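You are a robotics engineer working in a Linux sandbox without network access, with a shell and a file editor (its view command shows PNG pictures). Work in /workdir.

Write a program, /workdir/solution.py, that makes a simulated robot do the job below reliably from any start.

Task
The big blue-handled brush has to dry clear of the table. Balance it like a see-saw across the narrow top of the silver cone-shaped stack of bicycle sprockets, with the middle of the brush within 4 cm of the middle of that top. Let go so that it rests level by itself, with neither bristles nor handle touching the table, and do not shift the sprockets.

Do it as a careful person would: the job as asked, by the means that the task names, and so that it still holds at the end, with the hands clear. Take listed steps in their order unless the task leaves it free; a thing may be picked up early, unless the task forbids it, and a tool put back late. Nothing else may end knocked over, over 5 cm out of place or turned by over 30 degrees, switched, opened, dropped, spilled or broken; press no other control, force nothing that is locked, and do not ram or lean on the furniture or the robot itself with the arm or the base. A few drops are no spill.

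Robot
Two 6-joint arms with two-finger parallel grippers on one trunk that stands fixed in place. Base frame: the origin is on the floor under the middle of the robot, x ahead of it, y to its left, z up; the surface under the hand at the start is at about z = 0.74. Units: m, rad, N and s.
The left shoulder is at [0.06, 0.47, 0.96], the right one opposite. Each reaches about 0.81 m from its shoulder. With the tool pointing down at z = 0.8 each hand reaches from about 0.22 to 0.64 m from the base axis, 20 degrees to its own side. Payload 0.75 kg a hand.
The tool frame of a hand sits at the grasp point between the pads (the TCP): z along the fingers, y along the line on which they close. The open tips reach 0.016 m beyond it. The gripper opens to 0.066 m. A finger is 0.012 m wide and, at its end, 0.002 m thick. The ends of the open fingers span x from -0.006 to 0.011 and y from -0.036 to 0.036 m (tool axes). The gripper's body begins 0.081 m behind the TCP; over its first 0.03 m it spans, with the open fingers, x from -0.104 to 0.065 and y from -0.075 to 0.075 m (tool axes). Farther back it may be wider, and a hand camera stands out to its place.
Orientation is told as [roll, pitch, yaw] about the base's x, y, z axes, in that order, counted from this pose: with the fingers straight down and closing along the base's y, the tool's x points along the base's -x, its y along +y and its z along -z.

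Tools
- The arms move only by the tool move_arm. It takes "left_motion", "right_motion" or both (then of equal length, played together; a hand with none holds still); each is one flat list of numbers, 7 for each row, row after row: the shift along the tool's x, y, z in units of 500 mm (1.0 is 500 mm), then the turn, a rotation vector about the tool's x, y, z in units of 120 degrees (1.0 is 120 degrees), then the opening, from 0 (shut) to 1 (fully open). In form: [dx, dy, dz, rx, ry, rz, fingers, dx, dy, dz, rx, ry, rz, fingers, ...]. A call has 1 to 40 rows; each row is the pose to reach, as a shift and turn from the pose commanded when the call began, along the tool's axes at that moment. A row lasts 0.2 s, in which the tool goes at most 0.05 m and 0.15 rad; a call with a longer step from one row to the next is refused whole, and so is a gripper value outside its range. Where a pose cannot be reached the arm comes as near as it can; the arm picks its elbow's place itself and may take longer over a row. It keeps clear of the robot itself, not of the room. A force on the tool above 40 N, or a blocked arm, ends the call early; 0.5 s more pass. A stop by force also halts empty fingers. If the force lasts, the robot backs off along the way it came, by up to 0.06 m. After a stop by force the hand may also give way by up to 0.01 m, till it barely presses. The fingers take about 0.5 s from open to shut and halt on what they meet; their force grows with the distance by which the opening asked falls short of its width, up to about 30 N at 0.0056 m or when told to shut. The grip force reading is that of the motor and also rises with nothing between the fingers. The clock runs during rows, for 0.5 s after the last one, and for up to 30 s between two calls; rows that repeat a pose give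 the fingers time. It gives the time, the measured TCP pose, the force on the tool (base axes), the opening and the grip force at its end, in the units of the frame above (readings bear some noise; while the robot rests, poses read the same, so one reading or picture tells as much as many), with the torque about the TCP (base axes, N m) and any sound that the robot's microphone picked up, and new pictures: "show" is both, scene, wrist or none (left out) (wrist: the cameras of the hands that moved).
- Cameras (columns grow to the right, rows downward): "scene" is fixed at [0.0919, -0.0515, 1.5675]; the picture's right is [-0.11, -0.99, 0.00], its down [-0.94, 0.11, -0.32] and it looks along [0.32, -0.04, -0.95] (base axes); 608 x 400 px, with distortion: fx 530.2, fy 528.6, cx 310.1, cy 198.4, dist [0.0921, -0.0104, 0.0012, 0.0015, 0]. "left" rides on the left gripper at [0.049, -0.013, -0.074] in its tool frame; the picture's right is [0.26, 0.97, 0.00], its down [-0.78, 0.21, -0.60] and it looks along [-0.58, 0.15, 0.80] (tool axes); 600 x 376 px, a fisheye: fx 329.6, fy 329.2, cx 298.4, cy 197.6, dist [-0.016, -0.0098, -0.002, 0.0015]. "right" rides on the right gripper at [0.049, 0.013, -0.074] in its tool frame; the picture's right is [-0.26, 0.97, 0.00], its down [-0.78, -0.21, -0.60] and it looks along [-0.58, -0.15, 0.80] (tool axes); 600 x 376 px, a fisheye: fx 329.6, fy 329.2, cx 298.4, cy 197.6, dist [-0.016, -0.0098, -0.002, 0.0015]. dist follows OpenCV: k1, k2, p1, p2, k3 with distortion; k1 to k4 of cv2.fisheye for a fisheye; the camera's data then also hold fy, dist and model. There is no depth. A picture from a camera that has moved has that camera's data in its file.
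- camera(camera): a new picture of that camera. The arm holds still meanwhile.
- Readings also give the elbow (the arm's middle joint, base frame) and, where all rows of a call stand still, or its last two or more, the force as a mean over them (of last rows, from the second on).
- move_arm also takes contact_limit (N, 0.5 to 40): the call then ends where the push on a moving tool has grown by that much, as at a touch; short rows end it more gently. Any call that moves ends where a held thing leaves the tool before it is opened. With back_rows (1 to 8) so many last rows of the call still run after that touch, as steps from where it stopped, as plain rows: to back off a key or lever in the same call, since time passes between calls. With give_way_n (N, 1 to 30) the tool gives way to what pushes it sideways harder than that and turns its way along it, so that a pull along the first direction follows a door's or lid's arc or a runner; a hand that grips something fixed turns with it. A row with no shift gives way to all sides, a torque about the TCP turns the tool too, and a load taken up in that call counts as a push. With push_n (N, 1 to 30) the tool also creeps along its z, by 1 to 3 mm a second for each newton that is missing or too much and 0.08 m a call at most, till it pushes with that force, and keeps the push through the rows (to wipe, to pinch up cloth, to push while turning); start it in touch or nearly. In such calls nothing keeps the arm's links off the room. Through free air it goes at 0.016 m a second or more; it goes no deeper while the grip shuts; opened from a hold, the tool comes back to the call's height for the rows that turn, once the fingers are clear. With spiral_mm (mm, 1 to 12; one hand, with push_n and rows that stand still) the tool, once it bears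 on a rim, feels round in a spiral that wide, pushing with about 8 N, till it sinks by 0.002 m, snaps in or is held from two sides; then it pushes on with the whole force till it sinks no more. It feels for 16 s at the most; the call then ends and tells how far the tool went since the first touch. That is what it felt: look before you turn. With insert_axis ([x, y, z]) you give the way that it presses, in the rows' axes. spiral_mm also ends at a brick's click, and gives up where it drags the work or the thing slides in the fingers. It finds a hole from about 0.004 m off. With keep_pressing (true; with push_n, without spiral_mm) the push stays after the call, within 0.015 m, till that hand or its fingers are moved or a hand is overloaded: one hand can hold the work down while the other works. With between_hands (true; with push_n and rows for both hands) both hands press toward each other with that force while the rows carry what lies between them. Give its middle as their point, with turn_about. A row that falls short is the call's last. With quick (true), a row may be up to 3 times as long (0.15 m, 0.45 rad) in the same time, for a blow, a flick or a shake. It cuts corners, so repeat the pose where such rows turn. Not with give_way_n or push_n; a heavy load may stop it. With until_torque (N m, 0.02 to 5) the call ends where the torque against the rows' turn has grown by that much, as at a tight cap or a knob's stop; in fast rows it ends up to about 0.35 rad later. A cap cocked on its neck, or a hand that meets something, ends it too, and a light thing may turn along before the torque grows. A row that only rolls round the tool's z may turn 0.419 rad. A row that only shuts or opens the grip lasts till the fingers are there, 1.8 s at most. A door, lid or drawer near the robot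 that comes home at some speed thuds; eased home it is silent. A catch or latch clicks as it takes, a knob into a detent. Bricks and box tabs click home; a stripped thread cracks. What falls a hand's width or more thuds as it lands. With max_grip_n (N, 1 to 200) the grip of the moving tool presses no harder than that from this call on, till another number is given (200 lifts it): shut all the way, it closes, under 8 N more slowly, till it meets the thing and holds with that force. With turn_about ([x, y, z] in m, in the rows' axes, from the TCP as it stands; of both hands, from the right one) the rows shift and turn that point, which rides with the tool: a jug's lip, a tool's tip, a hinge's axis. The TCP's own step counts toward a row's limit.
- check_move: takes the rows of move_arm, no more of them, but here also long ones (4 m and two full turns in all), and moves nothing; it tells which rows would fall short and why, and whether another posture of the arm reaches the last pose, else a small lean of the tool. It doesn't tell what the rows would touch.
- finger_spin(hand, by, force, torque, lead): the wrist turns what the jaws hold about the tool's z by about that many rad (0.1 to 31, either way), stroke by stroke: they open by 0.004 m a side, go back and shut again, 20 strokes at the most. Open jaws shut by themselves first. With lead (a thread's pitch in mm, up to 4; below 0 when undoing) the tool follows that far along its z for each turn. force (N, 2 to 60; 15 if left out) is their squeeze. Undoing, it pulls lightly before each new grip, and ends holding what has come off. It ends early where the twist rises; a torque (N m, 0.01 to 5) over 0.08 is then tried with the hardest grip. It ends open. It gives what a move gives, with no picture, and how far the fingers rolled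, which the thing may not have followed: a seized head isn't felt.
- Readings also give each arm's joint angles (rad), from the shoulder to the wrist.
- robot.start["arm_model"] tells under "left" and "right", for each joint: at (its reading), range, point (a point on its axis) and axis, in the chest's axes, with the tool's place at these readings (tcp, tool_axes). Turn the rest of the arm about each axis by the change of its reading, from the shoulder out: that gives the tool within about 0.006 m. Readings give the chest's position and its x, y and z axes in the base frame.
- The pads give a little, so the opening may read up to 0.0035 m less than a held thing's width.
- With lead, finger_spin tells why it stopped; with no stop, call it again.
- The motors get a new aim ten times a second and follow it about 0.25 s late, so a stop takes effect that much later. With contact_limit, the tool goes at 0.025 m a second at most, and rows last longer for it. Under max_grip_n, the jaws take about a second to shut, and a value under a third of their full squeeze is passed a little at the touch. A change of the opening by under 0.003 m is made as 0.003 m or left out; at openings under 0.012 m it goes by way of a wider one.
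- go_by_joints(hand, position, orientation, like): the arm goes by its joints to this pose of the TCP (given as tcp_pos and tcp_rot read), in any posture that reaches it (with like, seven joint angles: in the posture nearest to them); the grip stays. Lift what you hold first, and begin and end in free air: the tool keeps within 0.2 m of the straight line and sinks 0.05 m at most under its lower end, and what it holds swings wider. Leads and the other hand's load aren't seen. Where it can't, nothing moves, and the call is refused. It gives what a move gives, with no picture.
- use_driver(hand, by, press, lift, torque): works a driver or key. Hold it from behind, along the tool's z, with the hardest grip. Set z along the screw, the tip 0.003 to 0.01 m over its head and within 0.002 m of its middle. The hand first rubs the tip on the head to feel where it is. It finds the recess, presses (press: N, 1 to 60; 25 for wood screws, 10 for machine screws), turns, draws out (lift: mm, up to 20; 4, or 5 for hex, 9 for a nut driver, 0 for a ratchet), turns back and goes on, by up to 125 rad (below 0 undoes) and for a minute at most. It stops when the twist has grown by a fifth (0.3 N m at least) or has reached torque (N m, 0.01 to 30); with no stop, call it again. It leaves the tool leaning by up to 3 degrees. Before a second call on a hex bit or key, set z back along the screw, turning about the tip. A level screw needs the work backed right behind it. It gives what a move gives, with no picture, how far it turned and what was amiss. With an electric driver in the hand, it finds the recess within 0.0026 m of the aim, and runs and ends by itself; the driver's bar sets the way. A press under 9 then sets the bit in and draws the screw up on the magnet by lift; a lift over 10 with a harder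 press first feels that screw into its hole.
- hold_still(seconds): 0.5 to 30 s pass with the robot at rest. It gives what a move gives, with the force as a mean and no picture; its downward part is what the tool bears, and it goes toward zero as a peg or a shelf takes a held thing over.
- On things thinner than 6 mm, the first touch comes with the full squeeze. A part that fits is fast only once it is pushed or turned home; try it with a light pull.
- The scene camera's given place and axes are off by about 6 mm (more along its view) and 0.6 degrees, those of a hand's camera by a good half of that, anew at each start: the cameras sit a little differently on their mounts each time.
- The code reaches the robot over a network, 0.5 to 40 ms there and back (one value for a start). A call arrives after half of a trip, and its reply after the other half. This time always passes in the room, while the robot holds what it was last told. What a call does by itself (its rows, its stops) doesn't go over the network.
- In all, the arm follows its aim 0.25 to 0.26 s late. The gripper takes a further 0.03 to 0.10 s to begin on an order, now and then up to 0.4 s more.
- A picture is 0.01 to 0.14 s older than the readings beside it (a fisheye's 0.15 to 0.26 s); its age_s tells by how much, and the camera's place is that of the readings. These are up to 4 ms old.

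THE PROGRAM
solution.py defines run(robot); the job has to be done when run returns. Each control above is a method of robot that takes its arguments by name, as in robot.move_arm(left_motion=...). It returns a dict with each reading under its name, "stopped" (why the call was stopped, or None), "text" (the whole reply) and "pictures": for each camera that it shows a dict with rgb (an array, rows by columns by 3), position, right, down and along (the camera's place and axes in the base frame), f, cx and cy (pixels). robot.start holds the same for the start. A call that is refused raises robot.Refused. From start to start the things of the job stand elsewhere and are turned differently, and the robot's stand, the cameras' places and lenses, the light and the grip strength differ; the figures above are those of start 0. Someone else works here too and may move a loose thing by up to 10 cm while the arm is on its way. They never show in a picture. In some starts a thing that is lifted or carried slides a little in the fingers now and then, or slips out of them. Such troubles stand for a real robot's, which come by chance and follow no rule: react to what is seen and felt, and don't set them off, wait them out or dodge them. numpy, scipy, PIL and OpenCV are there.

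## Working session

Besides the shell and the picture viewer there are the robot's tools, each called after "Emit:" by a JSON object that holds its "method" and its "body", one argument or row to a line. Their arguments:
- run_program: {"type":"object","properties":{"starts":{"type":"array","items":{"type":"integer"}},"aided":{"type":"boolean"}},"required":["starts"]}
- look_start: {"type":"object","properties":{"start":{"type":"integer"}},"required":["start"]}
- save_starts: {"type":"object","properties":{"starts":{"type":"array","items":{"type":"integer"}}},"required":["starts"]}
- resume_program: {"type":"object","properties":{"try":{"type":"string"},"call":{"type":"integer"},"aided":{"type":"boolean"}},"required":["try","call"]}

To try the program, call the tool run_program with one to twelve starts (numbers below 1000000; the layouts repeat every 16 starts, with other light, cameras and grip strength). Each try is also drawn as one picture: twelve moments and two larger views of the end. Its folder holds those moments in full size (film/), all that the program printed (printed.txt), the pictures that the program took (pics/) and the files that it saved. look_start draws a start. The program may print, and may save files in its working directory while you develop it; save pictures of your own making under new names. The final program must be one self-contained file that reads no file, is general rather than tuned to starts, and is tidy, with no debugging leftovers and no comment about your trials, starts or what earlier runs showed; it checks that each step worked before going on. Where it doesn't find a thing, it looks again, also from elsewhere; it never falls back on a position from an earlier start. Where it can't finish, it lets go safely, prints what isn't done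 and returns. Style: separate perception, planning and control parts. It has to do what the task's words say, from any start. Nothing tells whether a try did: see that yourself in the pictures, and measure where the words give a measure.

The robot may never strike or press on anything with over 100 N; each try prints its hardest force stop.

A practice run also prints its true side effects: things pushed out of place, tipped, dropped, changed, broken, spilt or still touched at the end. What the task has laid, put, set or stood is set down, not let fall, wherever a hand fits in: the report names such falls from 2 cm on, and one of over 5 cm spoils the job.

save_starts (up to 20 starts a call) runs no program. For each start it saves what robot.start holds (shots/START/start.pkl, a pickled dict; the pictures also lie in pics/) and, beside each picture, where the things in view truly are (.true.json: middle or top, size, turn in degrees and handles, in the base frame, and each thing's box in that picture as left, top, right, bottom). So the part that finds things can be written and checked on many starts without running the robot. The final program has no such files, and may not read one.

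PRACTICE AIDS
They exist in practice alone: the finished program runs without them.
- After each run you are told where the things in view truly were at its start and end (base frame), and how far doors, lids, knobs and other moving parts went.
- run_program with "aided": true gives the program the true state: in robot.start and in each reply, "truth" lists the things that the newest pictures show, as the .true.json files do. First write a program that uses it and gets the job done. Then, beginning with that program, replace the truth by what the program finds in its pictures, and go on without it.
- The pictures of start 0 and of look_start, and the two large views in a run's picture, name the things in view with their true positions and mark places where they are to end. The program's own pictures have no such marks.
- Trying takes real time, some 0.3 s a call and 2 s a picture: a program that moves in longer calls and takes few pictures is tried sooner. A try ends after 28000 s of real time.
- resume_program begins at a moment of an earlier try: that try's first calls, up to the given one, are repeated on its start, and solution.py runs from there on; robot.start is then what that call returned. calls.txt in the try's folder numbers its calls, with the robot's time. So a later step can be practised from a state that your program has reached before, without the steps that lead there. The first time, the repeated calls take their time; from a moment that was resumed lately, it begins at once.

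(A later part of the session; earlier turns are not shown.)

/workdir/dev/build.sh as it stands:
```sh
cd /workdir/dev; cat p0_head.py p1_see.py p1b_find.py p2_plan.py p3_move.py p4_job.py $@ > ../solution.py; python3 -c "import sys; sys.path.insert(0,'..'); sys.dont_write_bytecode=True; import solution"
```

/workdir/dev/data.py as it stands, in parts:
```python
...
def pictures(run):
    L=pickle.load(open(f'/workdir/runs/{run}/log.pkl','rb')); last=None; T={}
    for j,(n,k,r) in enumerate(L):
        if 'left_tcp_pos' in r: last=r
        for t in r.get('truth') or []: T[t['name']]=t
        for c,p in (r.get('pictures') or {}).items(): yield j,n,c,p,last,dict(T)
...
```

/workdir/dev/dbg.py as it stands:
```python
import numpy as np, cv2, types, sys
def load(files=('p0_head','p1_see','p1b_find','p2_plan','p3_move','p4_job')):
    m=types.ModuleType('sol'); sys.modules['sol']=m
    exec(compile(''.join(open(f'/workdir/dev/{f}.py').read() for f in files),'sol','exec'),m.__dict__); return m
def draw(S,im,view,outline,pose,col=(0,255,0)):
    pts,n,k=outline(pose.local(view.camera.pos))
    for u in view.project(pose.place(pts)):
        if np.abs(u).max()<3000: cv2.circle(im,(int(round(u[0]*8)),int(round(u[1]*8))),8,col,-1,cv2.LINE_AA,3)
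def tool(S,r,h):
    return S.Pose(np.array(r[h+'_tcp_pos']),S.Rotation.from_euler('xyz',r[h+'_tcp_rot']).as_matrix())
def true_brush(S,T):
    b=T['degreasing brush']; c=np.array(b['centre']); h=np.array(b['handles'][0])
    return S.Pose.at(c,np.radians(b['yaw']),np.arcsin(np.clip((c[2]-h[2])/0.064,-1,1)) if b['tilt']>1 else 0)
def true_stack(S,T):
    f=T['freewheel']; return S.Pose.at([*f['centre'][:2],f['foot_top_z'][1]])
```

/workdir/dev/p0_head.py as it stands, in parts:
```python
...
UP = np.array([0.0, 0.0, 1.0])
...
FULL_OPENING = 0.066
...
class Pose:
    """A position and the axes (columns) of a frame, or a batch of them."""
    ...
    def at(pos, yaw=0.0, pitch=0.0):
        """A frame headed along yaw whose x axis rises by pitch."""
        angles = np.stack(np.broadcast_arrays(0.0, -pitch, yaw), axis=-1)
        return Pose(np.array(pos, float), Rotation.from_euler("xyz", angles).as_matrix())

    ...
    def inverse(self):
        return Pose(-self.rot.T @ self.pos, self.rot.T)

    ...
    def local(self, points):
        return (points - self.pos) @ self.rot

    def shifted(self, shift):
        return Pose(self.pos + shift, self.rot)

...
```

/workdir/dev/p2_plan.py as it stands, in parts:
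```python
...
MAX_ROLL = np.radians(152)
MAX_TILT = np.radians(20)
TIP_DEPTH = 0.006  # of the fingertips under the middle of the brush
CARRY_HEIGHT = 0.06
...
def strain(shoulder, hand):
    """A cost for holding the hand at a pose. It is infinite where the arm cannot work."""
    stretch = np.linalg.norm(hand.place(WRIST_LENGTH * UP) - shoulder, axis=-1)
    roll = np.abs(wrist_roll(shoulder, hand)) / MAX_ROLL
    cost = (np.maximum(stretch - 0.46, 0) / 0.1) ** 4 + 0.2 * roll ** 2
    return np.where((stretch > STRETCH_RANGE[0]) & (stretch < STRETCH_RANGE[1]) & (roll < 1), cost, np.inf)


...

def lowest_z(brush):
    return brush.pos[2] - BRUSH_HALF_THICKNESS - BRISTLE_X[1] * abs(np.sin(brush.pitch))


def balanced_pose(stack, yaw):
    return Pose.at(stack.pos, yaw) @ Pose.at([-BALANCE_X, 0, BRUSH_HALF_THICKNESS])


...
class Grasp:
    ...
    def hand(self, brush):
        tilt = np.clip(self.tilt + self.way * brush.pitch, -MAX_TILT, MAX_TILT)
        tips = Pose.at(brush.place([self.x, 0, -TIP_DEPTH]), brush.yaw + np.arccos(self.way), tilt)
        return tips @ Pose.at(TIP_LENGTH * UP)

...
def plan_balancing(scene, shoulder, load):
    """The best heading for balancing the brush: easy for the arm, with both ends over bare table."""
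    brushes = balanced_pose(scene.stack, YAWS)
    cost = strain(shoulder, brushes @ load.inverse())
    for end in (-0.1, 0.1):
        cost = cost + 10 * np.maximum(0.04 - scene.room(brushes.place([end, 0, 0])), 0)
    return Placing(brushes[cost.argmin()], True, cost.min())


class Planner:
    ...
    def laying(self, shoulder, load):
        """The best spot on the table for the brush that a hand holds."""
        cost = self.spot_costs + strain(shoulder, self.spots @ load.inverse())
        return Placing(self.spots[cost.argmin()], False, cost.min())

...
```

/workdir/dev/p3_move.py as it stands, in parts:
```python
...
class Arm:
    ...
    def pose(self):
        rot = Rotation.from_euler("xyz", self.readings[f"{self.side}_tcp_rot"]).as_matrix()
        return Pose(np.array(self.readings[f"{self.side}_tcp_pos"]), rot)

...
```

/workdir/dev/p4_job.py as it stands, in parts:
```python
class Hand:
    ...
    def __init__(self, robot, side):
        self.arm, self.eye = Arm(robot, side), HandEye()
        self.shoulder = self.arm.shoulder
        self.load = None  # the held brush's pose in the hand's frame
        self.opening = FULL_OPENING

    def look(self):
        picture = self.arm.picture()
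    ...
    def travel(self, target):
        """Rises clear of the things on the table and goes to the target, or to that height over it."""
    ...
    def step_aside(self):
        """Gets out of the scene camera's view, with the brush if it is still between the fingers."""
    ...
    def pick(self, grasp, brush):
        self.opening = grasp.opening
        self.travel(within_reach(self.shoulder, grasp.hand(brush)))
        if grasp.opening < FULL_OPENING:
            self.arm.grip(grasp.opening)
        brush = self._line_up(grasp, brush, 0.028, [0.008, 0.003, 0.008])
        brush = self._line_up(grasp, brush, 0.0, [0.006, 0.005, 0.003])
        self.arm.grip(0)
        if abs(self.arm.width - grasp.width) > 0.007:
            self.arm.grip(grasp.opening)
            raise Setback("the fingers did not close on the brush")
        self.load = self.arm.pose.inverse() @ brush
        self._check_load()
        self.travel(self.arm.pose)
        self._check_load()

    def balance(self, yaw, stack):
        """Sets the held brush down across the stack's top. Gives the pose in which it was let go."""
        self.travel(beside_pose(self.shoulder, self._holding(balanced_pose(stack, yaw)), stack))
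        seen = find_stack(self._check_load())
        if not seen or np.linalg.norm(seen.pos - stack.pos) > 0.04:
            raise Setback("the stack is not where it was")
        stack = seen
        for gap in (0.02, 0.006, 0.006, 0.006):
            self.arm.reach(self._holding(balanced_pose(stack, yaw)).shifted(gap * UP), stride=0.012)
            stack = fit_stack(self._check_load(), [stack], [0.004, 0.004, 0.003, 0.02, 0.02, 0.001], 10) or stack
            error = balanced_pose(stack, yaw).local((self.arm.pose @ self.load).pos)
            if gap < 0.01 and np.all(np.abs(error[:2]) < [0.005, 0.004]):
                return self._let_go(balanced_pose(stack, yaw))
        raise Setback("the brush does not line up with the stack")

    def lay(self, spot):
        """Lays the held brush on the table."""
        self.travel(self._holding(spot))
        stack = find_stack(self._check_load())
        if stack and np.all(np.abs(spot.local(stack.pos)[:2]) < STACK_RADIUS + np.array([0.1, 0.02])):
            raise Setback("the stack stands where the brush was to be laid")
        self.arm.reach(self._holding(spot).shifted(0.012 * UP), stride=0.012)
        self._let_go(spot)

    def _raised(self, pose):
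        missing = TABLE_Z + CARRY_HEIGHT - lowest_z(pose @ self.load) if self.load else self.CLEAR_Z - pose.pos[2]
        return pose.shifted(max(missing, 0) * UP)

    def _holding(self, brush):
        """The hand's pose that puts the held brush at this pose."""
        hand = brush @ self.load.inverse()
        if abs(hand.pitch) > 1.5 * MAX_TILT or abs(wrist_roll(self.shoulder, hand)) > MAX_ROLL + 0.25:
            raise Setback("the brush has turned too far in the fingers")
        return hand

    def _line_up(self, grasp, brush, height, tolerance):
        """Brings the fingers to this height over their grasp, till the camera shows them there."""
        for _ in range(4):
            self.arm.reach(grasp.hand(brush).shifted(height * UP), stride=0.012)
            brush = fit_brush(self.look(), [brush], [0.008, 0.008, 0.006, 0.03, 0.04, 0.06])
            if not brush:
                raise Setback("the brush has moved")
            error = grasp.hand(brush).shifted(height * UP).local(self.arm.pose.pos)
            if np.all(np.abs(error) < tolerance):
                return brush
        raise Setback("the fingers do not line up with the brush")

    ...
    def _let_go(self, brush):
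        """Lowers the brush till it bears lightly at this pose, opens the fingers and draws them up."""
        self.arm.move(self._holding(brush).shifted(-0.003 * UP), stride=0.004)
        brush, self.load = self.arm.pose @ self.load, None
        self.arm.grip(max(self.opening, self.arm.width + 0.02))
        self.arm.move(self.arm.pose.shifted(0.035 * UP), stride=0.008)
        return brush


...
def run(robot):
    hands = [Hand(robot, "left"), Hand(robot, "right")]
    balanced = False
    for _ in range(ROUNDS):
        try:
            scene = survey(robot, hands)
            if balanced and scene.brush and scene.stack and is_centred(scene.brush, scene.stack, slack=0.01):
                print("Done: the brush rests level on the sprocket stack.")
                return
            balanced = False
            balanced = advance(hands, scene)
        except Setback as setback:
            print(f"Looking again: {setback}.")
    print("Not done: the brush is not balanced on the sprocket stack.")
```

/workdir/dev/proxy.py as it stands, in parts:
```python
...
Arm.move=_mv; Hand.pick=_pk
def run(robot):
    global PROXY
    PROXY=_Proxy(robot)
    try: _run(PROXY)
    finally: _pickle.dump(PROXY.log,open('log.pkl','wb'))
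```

```bash
cd /workdir/dev; python3 rep.py 1 008_start0; python3 rep.py 1p 008_start20
```

```text
== 008_start0
  3 survey                 brush ok 0.99 156 pitch 0 err [-11.7   5.7   2.1] true z 0.748 p 0
  3 survey                 brush ok 0.88 139 pitch -0 err [-22.3   8.3  32.2] true z 0.748 p 0
  3 survey                 stack ok 1.00 120 rel [ 82.1 110.6  -5.7] z 0.775 true [ 70.3 116.5  26. ]
  5 inspect                brush ok 1.00 158 pitch 0 hand@[-62.4  19.7 105. ] err [  2.5 -16.4   5.5] true z 0.748 p 0
  5 inspect                stack ok 1.00  38 rel [ 69.7 111.   24.5] z 0.773 true [ 70.3 116.5  26. ]
 GRASP right (-0.033, 1, 0.26) [ 1.1  2.5 -4.7] 1.0
  9 _pk/pick/_line_up      brush ok 0.98  91 pitch 0 hand@[-32.2 -14.1  24.9] err [-1.9 -4.5  2.7] true z 0.748 p 0
 11 _pk/pick/_line_up      brush ok 0.98 120 pitch 0 hand@[-33.2  -4.2  19.5] err [-2.  -3.6  4. ] true z 0.748 p 0
 13 _pk/pick/_line_up      brush ok 0.90 119 pitch 1 hand@[-30.9   0.7  -4.7] err [-2.9 -1.6  3.7] true z 0.748 p 0
 15 _pk/pick/_check_load   brush ok 0.98  65 pitch 2 hand@[-27.3  -0.3  -7. ] err [-7.2 -1.3  5. ] true z 0.749 p 1
 18 _pk/pick/_check_load   brush ok 0.82  54 pitch 0 hand@[-29.8   0.2  -5.8] err [-3.  -3.2  3.3] true z 0.807 p 1
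 20 balance/_check_load    brush ok 0.93  65 pitch 0 hand@[-28.8  -1.   -6. ] err [ -4.7 -11.4  -2.6] true z 0.815 p 4
 20 balance/_check_load    stack ok 1.00  67 rel [-46.8 -70.9 -35.4] z 0.776 true [-52.5 -70.6 -37.8]
 23 balance/_check_load    brush ok 0.99  66 pitch 0 hand@[-28.4  -0.9  -5.6] err [ -6.7 -10.3  -3.5] true z 0.808 p 4
 23 balance/_check_load    stack ok 0.95  37 rel [  1.9   3.3 -31.8] z 0.773 true [ -2.1   5.4 -33.9]
 26 balance/_check_load    brush ok 1.00  70 pitch -0 hand@[-28.7  -0.8  -5.9] err [-6.8 -9.5 -2.7] true z 0.788 p 3
 26 balance/_check_load    stack ok 1.00  33 rel [  7.3   1.4 -13.9] z 0.771 true [  4.9   2.2 -14.2]
 33 inspect                brush ok 0.96 151 pitch -1 hand@[-93.1  21.7 103.4] err [  7.4 -17.8   0.7] true z 0.782 p 4
 33 inspect                stack ok 0.98  57 rel [ 0.3 -1.  -6. ] z 0.777 true [ 1.9  2.1 -8.1]
 35 survey                 brush ok 0.72 113 pitch -0 err [  2.    7.1 -32.6] true z 0.782 p 4
 35 survey                 brush ok 0.91 144 pitch 0 err [-11.    4.1  -0.1] true z 0.782 p 4
 35 survey                 stack ok 1.00  49 rel [ 4.3  2.1 -7.8] z 0.774 true [ 1.9  2.1 -8.1]
== 008_start20
  3 survey                 brush ok 0.97 153 pitch 0 err [-6.6  7.9  1. ] true z 0.748 p -0
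  3 survey                 brush ok 0.83 131 pitch -0 err [-18.6  16.2  32.2] true z 0.748 p -0
  3 survey                 stack ok 1.00 120 rel [-190.   230.5   -5.6] z 0.775 true [-208.1  229.1   26. ]
  5 inspect                brush ok 1.00 158 pitch -3 hand@[-60.4  -9.1  95.5] err [-5.6  9.   5.5] true z 0.748 p -0
  5 inspect                stack NO 0.43  15 rel [242.8 120.   34.2] z 0.774 true [-208.1  229.1   26. ]
 GRASP right (0.03, 1, 0.0) [-2.1 -0.4 -6.9] 1.0
  9 _pk/pick/_line_up      brush NO 0.01   1 pitch -3 hand@[29.4 -1.4 20.9] err [-15.9 -44.4   5.6] true z 0.748 p -0
 12 survey                 brush ok 0.97 154 pitch 0 err [-6.4  7.1  1. ] true z 0.748 p -0
 12 survey                 brush ok 0.82 130 pitch -0 err [-19.1  13.8  32.2] true z 0.748 p -0
 12 survey                 stack ok 1.00 120 rel [-148.7  196.1   -5.5] z 0.775 true [-165.5  193.7   26. ]
 14 inspect                brush ok 1.00 158 pitch -3 hand@[-58.3  -4.7  95.6] err [-6.1  8.5  5.8] true z 0.748 p -0
 14 inspect                stack NO 0.50  24 rel [167.4 134.5  27.4] z 0.771 true [-165.5  193.7   26. ]
 GRASP right (0.03, 1, 0.0) [-2.1 -0.4 -6.9] 1.0
 18 _pk/pick/_line_up      brush ok 1.00  86 pitch -3 hand@[22.   1.1 18.1] err [-3.   2.2  7.1] true z 0.748 p -0
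 21 _pk/pick/_line_up      brush ok 1.00  81 pitch -3 hand@[28.7 -0.3 -7.7] err [-1.7  0.7  7. ] true z 0.748 p -0
 23 _pk/pick/_check_load   brush ok 1.00  81 pitch -3 hand@[28.4  0.4 -7.8] err [-1.6  0.7  7. ] true z 0.748 p -0
 26 _pk/pick/_check_load   brush ok 1.00  81 pitch -3 hand@[28.3  0.3 -7.7] err [-2.3  1.2  7.2] true z 0.807 p -0
 28 lay/_check_load        brush ok 1.00  81 pitch -0 hand@[28.3 -0.4 -7.7] err [-1.6  0.5  5.5] true z 0.805 p 3
 28 lay/_check_load        stack NO 0.20  18 rel [ -13.3 -128.6  -28.6] z 0.781 true [-52.9 134.  -28.6]
 36 survey                 brush ok 0.94 148 pitch 0 err [-4.5  6.5  1.7] true z 0.748 p -0
 36 survey                 brush ok 0.85 134 pitch -17 err [-12.6   6.4  30.5] true z 0.748 p -0
 36 survey                 stack ok 1.00 120 rel [-28.7 141.2 -15.8] z 0.775 true [-45.6 132.1  26. ]
 38 inspect                brush ok 1.00 158 pitch -2 hand@[-53.1  -7.7  95.7] err [-2.4 10.9  8.2] true z 0.748 p -0
 38 inspect                stack ok 0.98  56 rel [-43.3 130.3  24.4] z 0.779 true [-45.6 132.1  26. ]
 GRASP left (0.03, 1, 0.26) [ 0.3 -1.7 -2. ] 0.64
 41 _pk/pick/_line_up      brush ok 0.95  76 pitch -2 hand@[27.3 -2.8 24.8] err [1.9 9.4 6.1] true z 0.748 p -0
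 45 _pk/pick/_line_up      brush ok 0.99  84 pitch -1 hand@[29.5  0.8 -4.2] err [2.1 7.9 4.6] true z 0.748 p -0
 47 _pk/pick/_check_load   brush ok 0.99  84 pitch -1 hand@[29.8  0.3 -4.6] err [2.6 8.1 4.4] true z 0.749 p -0
 50 _pk/pick/_check_load   brush ok 0.96  82 pitch -2 hand@[30.1  0.2 -4.3] err [2.4 8.4 4.5] true z 0.808 p -0
 52 balance/_check_load    brush ok 0.79  67 pitch 0 hand@[30.   0.6 -4.2] err [-0.1  7.5  4.5] true z 0.803 p 3
 52 balance/_check_load    stack ok 0.96  49 rel [ 23.9  67.5 -29.6] z 0.778 true [ 22.4  68.  -30.1]
 54 balance/_check_load    brush ok 0.72  61 pitch -1 hand@[30.   0.7 -3.7] err [-0.5  6.8  4.4] true z 0.803 p 3
 54 balance/_check_load    stack ok 0.93  13 rel [  5.2   1.7 -29.4] z 0.778 true [  1.5   0.1 -29.1]
 57 balance/_check_load    brush ok 0.78  66 pitch 1 hand@[29.5  0.7 -3.8] err [-0.9  6.7  3.9] true z 0.787 p 4
 57 balance/_check_load    stack ok 1.00  18 rel [  5.6  -1.  -13.4] z 0.778 true [  3.5  -2.7 -13.2]
 63 inspect                brush ok 1.00 158 pitch 0 hand@[-55.9   3.3 103.6] err [-6.8  7.8  7. ] true z 0.782 p 4
 63 inspect                stack ok 1.00  52 rel [  4.6  -1.2 -11.6] z 0.777 true [ 3.1 -2.  -8.2]
 65 survey                 brush NO 0.53  84 pitch 0 err [  5.3  11.4 -32.8] true z 0.782 p 4
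 65 survey                 brush ok 0.72 114 pitch 0 err [-6.2  4.4 -0.3] true z 0.782 p 4
 65 survey                 stack ok 1.00  51 rel [ 3.8 -1.3 -7.5] z 0.774 true [ 3.1 -2.  -8.2]
```

View /workdir/pics/r0.png

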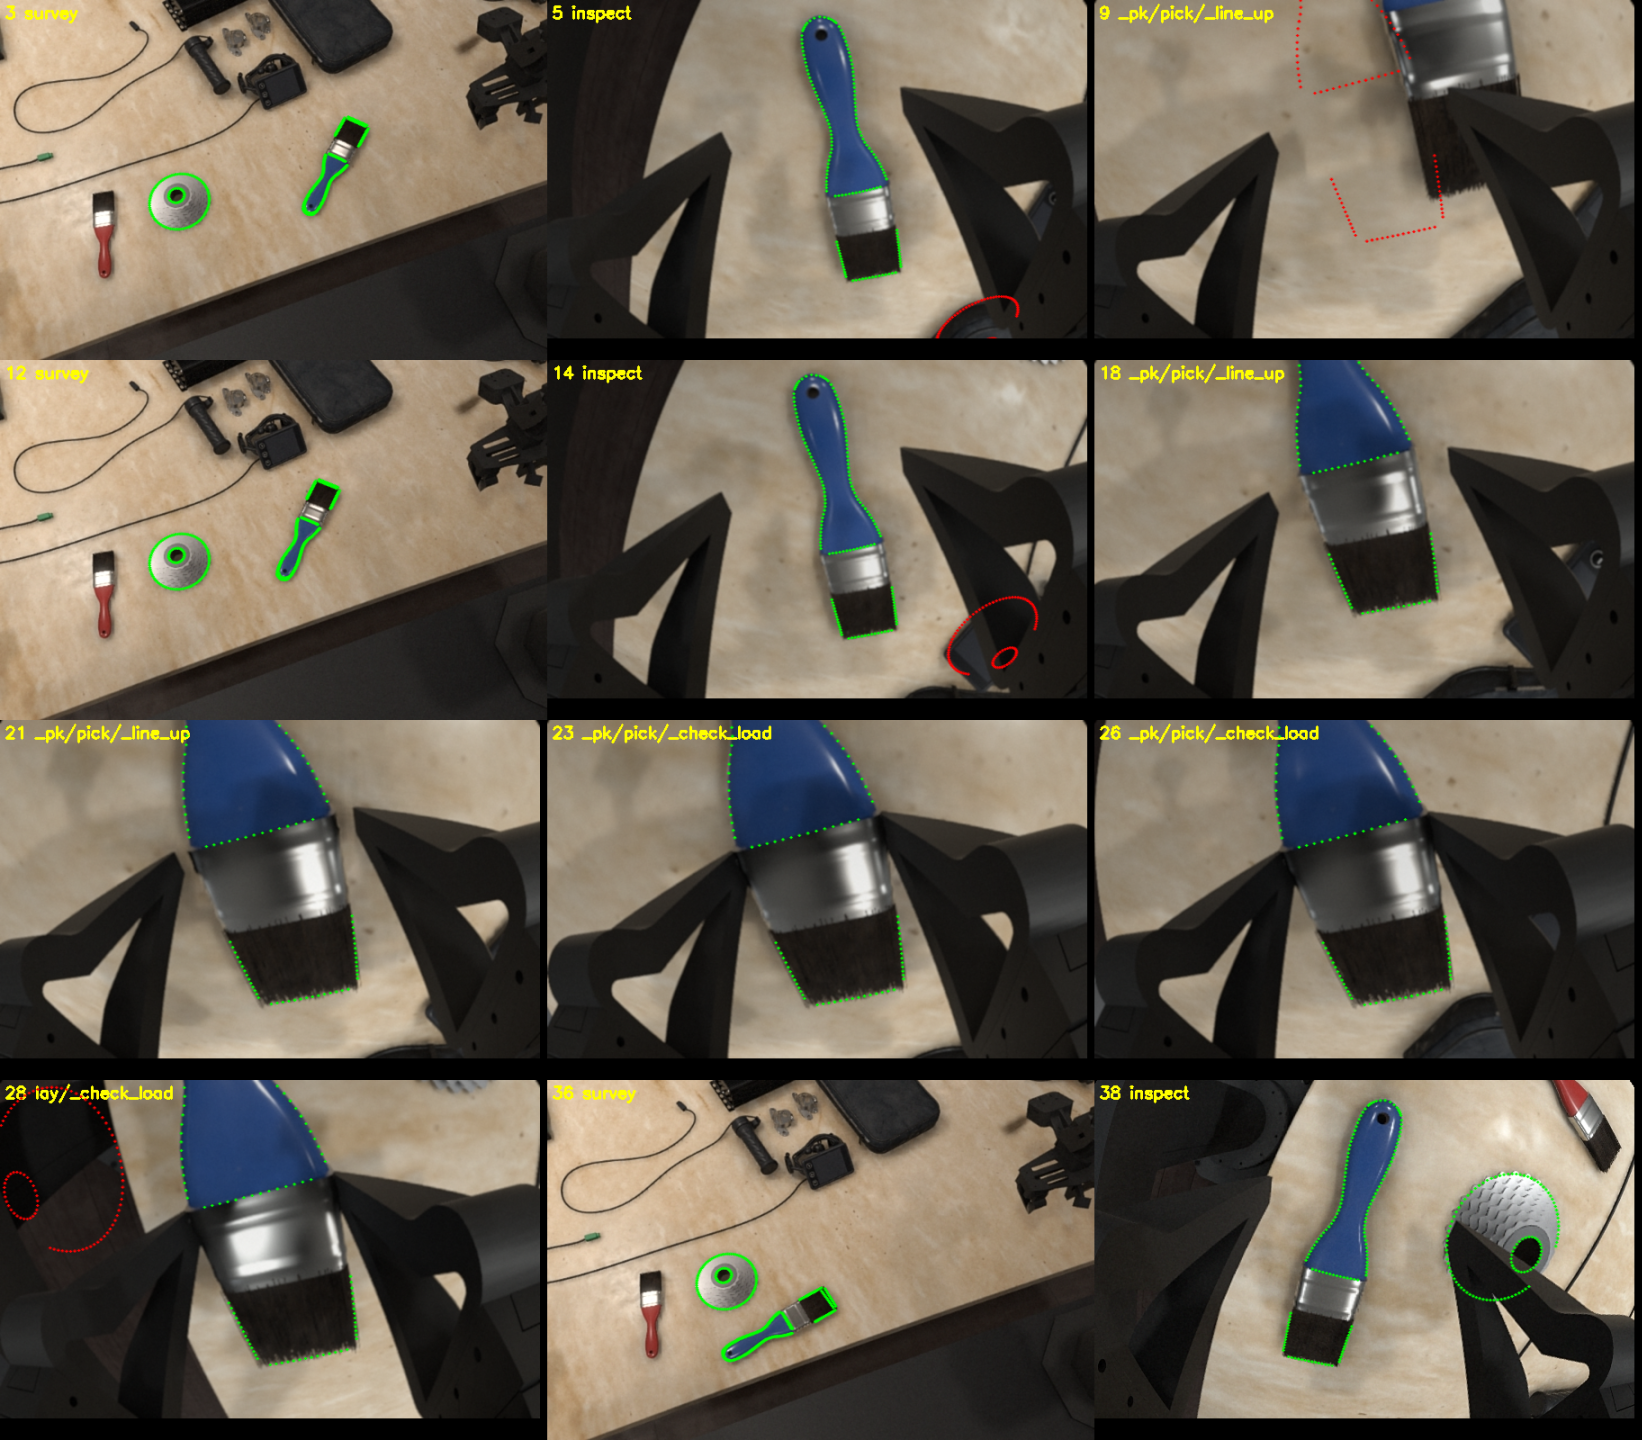

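View /workdir/runs/008_start20/film.png

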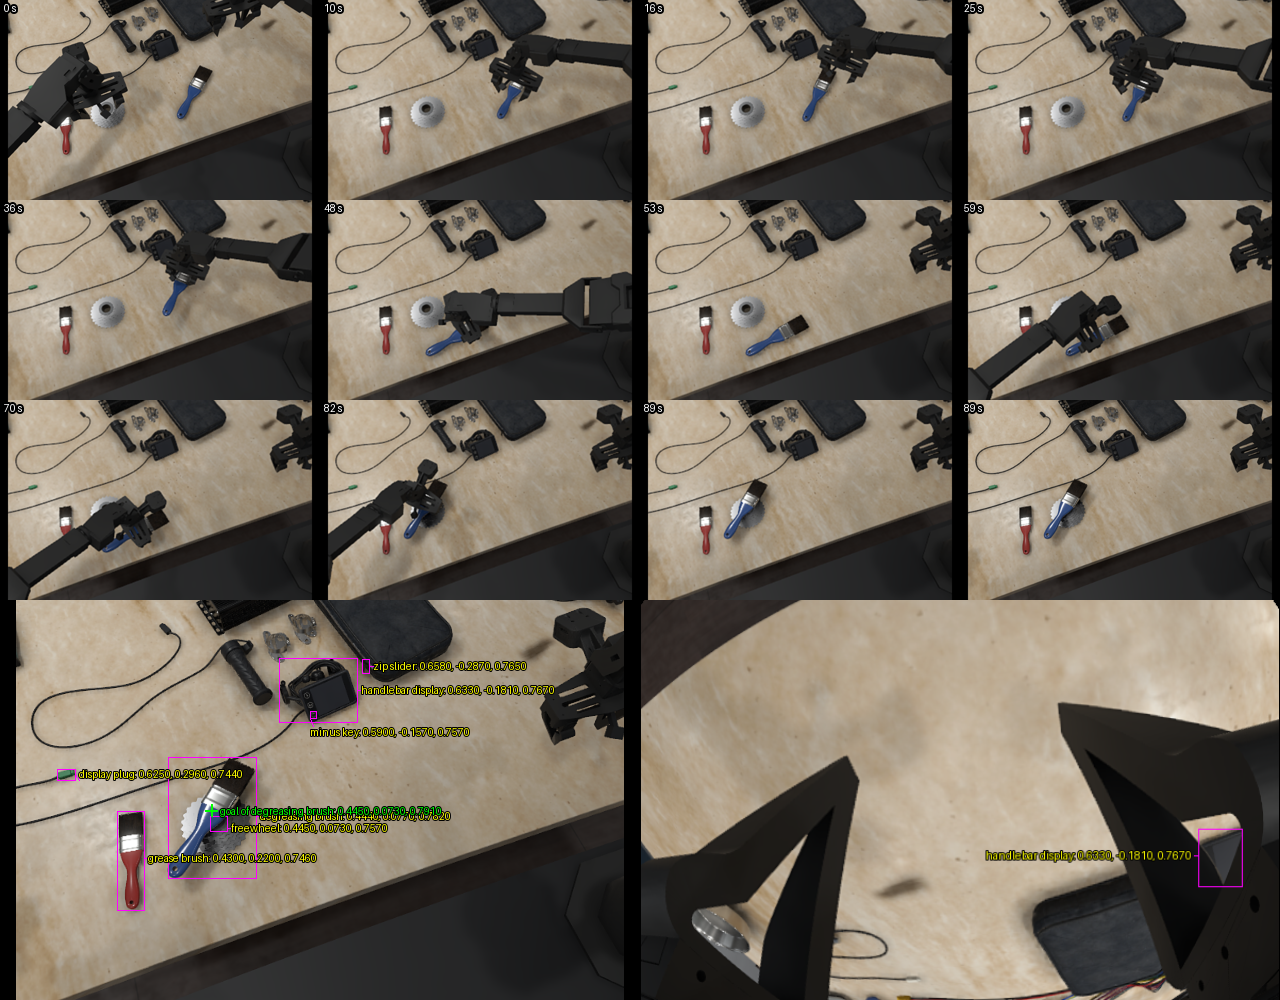

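```bash
cd /workdir/dev; python3 rep.py 2 008_start20 | grep -v ' ok \| NO ' | sed -n 10,70p
```

```text
11   survey/step_aside/travel/_mv/move 19.4 [0.8 1.3 2.2] z 0.9322 F [14.4, 0.8, -2.3] w 0.066
13   advance/inspect/travel/_mv/move 24.0 [-1.1 -3.2 -2.7] z 0.868 F [-13.7, -11.1, 1.5] w 0.066
 GRASP right (0.03, 1, 0.0) [-2.1 -0.4 -6.9] 1.0
15   advance/_pk/pick/travel/_mv/move 26.2 [-0.3  3.1  1.4] z 0.8414 F [-14.8, -10.4, 2.0] w 0.066
16   advance/_pk/pick/_line_up/reach/_mv/move 27.7 [3.2 1.2 0.8] z 0.7911 F [4.2, 2.8, 5.0] w 0.066
17   advance/_pk/pick/_line_up/reach/_mv/move 28.4 [-0.3 -0.7 -2.3] z 0.788 F [15.4, 11.8, -7.4] w 0.066
19   advance/_pk/pick/_line_up/reach/_mv/move 30.3 [-0.3 -0.3  2.7] z 0.7663 F [4.9, 4.3, 6.4] w 0.066
20   advance/_pk/pick/_line_up/reach/_mv/move 31.0 [-0.1 -1.1 -1.5] z 0.7621 F [-12.0, -7.8, 6.1] w 0.066
22   advance/_pk/pick/grip 33.3 [ 0.3 -0.2 -1.6] z 0.762 F [-11.8, -7.3, 4.3] w 0.0501
24   advance/_pk/pick/travel/_mv/move 35.6 [-0.4 -0.5 -3. ] z 0.8173 F [-2.7, -1.7, -9.6] w 0.0501
25   advance/_pk/pick/travel/_mv/move 36.3 [-0.1  0.2  0.4] z 0.8207 F [-2.2, -2.8, -10.4] w 0.0501
27   advance/lay/travel/_mv/move 39.8 [-0.5 -0.9  1.8] z 0.8186 F [-11.2, -19.2, 0.4] w 0.0501
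29   advance/lay/reach/_mv/move 42.2 [1.1 1.5 0.4] z 0.7692 F [-1.0, -1.0, 4.3] w 0.0501
30   advance/lay/_let_go/_mv/move 43.5 [1.6 2.7 8.9] z 0.7627 F [0.3, 0.6, 15.8] w 0.0501
31   advance/lay/_let_go/grip 45.1 [2.1 2.6 6.1] z 0.7599 F [0.1, -0.7, 11.5] w 0.066
32   advance/lay/_let_go/_mv/move 46.6 [ -1.   -2.  -11.4] z 0.7835 F [-1.3, -2.8, -9.1] w 0.066
33   survey/step_aside/travel/_mv/move 48.1 [-0.1 -0.4  0.1] z 0.8401 F [-0.3, -2.2, -10.2] w 0.066
34   survey/step_aside/travel/_mv/move 52.6 [-0.3 21.3 -4.2] z 0.9258 F [10.0, 0.3, -5.8] w 0.066
35   survey/step_aside/travel/_mv/move 53.3 [-1.3 -0.7 -1.6] z 0.9284 F [0.2, 1.2, -11.0] w 0.066
37   advance/inspect/travel/_mv/move 58.0 [-0.8  0.3 -2.9] z 0.8685 F [-10.4, 17.9, -0.7] w 0.066
 GRASP left (0.03, 1, 0.26) [ 0.3 -1.7 -2. ] 0.64
39   advance/_pk/pick/travel/_mv/move 60.6 [-0.4 -1.3  2.6] z 0.8426 F [11.7, -20.0, -4.4] w 0.066
40   advance/_pk/pick/_line_up/reach/_mv/move 62.2 [ 1.7 -0.1  1.3] z 0.7942 F [1.5, -4.3, 5.4] w 0.066
42   advance/_pk/pick/_line_up/reach/_mv/move 64.0 [-0.1  1.8 -1.9] z 0.761 F [-7.9, 11.1, 5.4] w 0.066
43   advance/_pk/pick/_line_up/reach/_mv/move 64.7 [-0.8  1.4 -2.1] z 0.7608 F [-6.1, 12.3, 2.8] w 0.066
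44   advance/_pk/pick/_line_up/reach/_mv/move 65.4 [ 0.6 -0.7  0.4] z 0.7633 F [-1.1, 2.4, 0.5] w 0.066
46   advance/_pk/pick/grip 67.7 [ 0.8 -1.1  0.6] z 0.7635 F [0.5, -1.4, -0.4] w 0.0501
48   advance/_pk/pick/travel/_mv/move 70.0 [-0.1  0.6 -2.9] z 0.8186 F [-0.8, 2.4, -9.3] w 0.0501
49   advance/_pk/pick/travel/_mv/move 70.7 [-0.3 -0.8  0.6] z 0.8221 F [-0.1, 1.4, -9.1] w 0.0501
51   advance/balance/travel/_mv/move 73.1 [-1.2 -1.2 -0.1] z 0.8195 F [10.3, -14.6, -3.3] w 0.0501
53   advance/balance/reach/_mv/move 75.7 [-0.3  0.4  0.3] z 0.8183 F [-14.6, 14.9, 0.6] w 0.0501
55   advance/balance/reach/_mv/move 77.5 [ 1.9 -1.3  2.6] z 0.8067 F [2.9, -2.9, 4.4] w 0.0501
56   advance/balance/reach/_mv/move 78.2 [-0.   0.9 -0.6] z 0.8035 F [4.6, -4.9, 4.1] w 0.0501
58   advance/balance/_let_go/_mv/move 80.1 [ 1.  -0.6  2. ] z 0.7969 F [-13.6, 14.4, 4.3] w 0.0501
59   advance/balance/_let_go/grip 81.6 [ 0.5 -0.8 -0.2] z 0.7947 F [-2.0, 1.6, 5.5] w 0.066
60   advance/balance/_let_go/_mv/move 83.1 [-0.6  0.7 -5.3] z 0.8244 F [-0.4, 0.7, -8.1] w 0.066
61   advance/inspect/travel/_mv/move 84.1 [-0.4  0.7  0. ] z 0.84 F [-2.2, 0.5, -8.9] w 0.066
62   advance/inspect/travel/_mv/move 85.6 [ 1.5 -1.   0.3] z 0.9073 F [-16.2, 16.5, -2.7] w 0.066
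64   survey/step_aside/travel/_mv/move 89.3 [-0.3 -1.4  4.1] z 0.9341 F [12.6, -0.3, 1.8] w 0.066
```

```bash
cd /workdir/dev; python3 - <<'E'
from dbg import *; from data import *
S=load()
for r in ['004_start2','006_start11','006_start15','008_start0','008_start20']:
    out=[]
    for j,n,c,p,l,T in pictures(r):
        b=T['degreasing brush']
        if l['right_gripper_width']>0.06 and l['left_gripper_width']>0.06 and b['centre'][2]>0.77:
            o=true_brush(S,T).local(true_stack(S,T).pos)*1000; out.append((round(o[0]),round(o[1]),b['tilt'],b['centre'][2],*b['foot_top_z']))
    print(r,sorted(set(out)))
E
```

```text
004_start2 []
006_start11 [(-34, -3, 18, 0.777, 0.734, 0.819), (-17, -1, 2, 0.781, 0.771, 0.792), (-13, -1, 2, 0.781, 0.771, 0.792), (-9, -1, 2, 0.781, 0.77, 0.793), (-6, 1, 2, 0.782, 0.769, 0.794), (-1, -1, 2, 0.782, 0.769, 0.795), (3, 0, 2, 0.782, 0.769, 0.794), (11, 0, 2, 0.781, 0.768, 0.794)]
006_start15 [(14, -1, 3, 0.781, 0.768, 0.794), (21, -1, 3, 0.781, 0.767, 0.795), (24, 3, 3, 0.781, 0.766, 0.796), (28, -1, 4, 0.781, 0.764, 0.798), (33, -2, 17, 0.778, 0.738, 0.819)]
008_start0 [(2, 2, 2, 0.782, 0.769, 0.795)]
008_start20 [(3, -2, 2, 0.782, 0.769, 0.794)]
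```

```bash
cd /workdir/dev; python3 - <<'E'
s=open('p2_plan.py').read()
s=s.replace('MAX_TILT = np.radians(20)\n','MAX_PICK_TILT = np.radians(20)\nMAX_TILT = np.radians(27)\n')
s=s.replace('brush.pitch, -MAX_TILT, MAX_TILT)','brush.pitch, -MAX_PICK_TILT, MAX_PICK_TILT)')
s=s.replace('''def lowest_z(brush):''','''def holding(brush, load):
    """The hand's pose that brings its load to this pose, as nearly as the hand may tilt."""
    hand = brush @ load.inverse()
    return hand @ Pose.at(np.zeros(3), 0.0, np.clip(hand.pitch, -MAX_TILT, MAX_TILT) - hand.pitch)


def lowest_z(brush):''')
s=s.replace('''    cost = strain(shoulder, brushes @ load.inverse())
''','''    hands = holding(brushes, load)
    cost = np.where(np.abs((hands @ load).pitch) < 0.08, strain(shoulder, hands), np.inf)
''')
s=s.replace('strain(shoulder, self.spots @ load.inverse())','strain(shoulder, holding(self.spots, load))')
open('p2_plan.py','w').write(s)
s=open('p4_job.py').read()
a=s.index('    def _holding'); b=s.index('    def _line_up')
s=s[:a]+s[b:]
s=s.replace('self._holding(balanced_pose(stack, yaw))','holding(balanced_pose(stack, yaw), self.load)').replace('self._holding(spot)','holding(spot, self.load)').replace('self._holding(brush)','holding(brush, self.load)')
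s=s.replace('''        self.opening = FULL_OPENING

''','''        self.origin = None  # where the held brush was picked up, as this hand saw it
        self.opening = FULL_OPENING

''')
s=s.replace("        self.load = self.arm.pose.inverse() @ brush\n","        self.load, self.origin = self.arm.pose.inverse() @ brush, brush\n")
s=s.replace('''        """Lays the held brush on the table."""
''','''        """Lays the held brush on the table, at the height at which this hand has found it lying."""
        rise = self.origin.pos[2] - spot.pos[2]
        spot = spot.shifted(rise * UP) if abs(rise) < 0.015 else spot
''')
s=s.replace('''    def _raised(self''','''    def put_back(self):
        self.travel(holding(self.origin, self.load))
        self._let_go(self.origin)

    def _raised(self''')
s=s.replace('''def run(robot):''','''def give_up(hands):
    print("Not done: the brush is not balanced on the sprocket stack.")
    for hand in hands:
        try:
            hand.step_aside()
            if hand.load:
                hand.put_back()
                hand.step_aside()
        except Setback as setback:
            print(f"Could not clear the hand away: {setback}.")


def run(robot):''')
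s=s.replace('''            print(f"Looking again: {setback}.")
    print("Not done: the brush is not balanced on the sprocket stack.")''','''            print(f"Looking again: {setback}.")
    give_up(hands)''')
open('p4_job.py','w').write(s)
E
bash build.sh proxy.py
```

```text
(no output)
```

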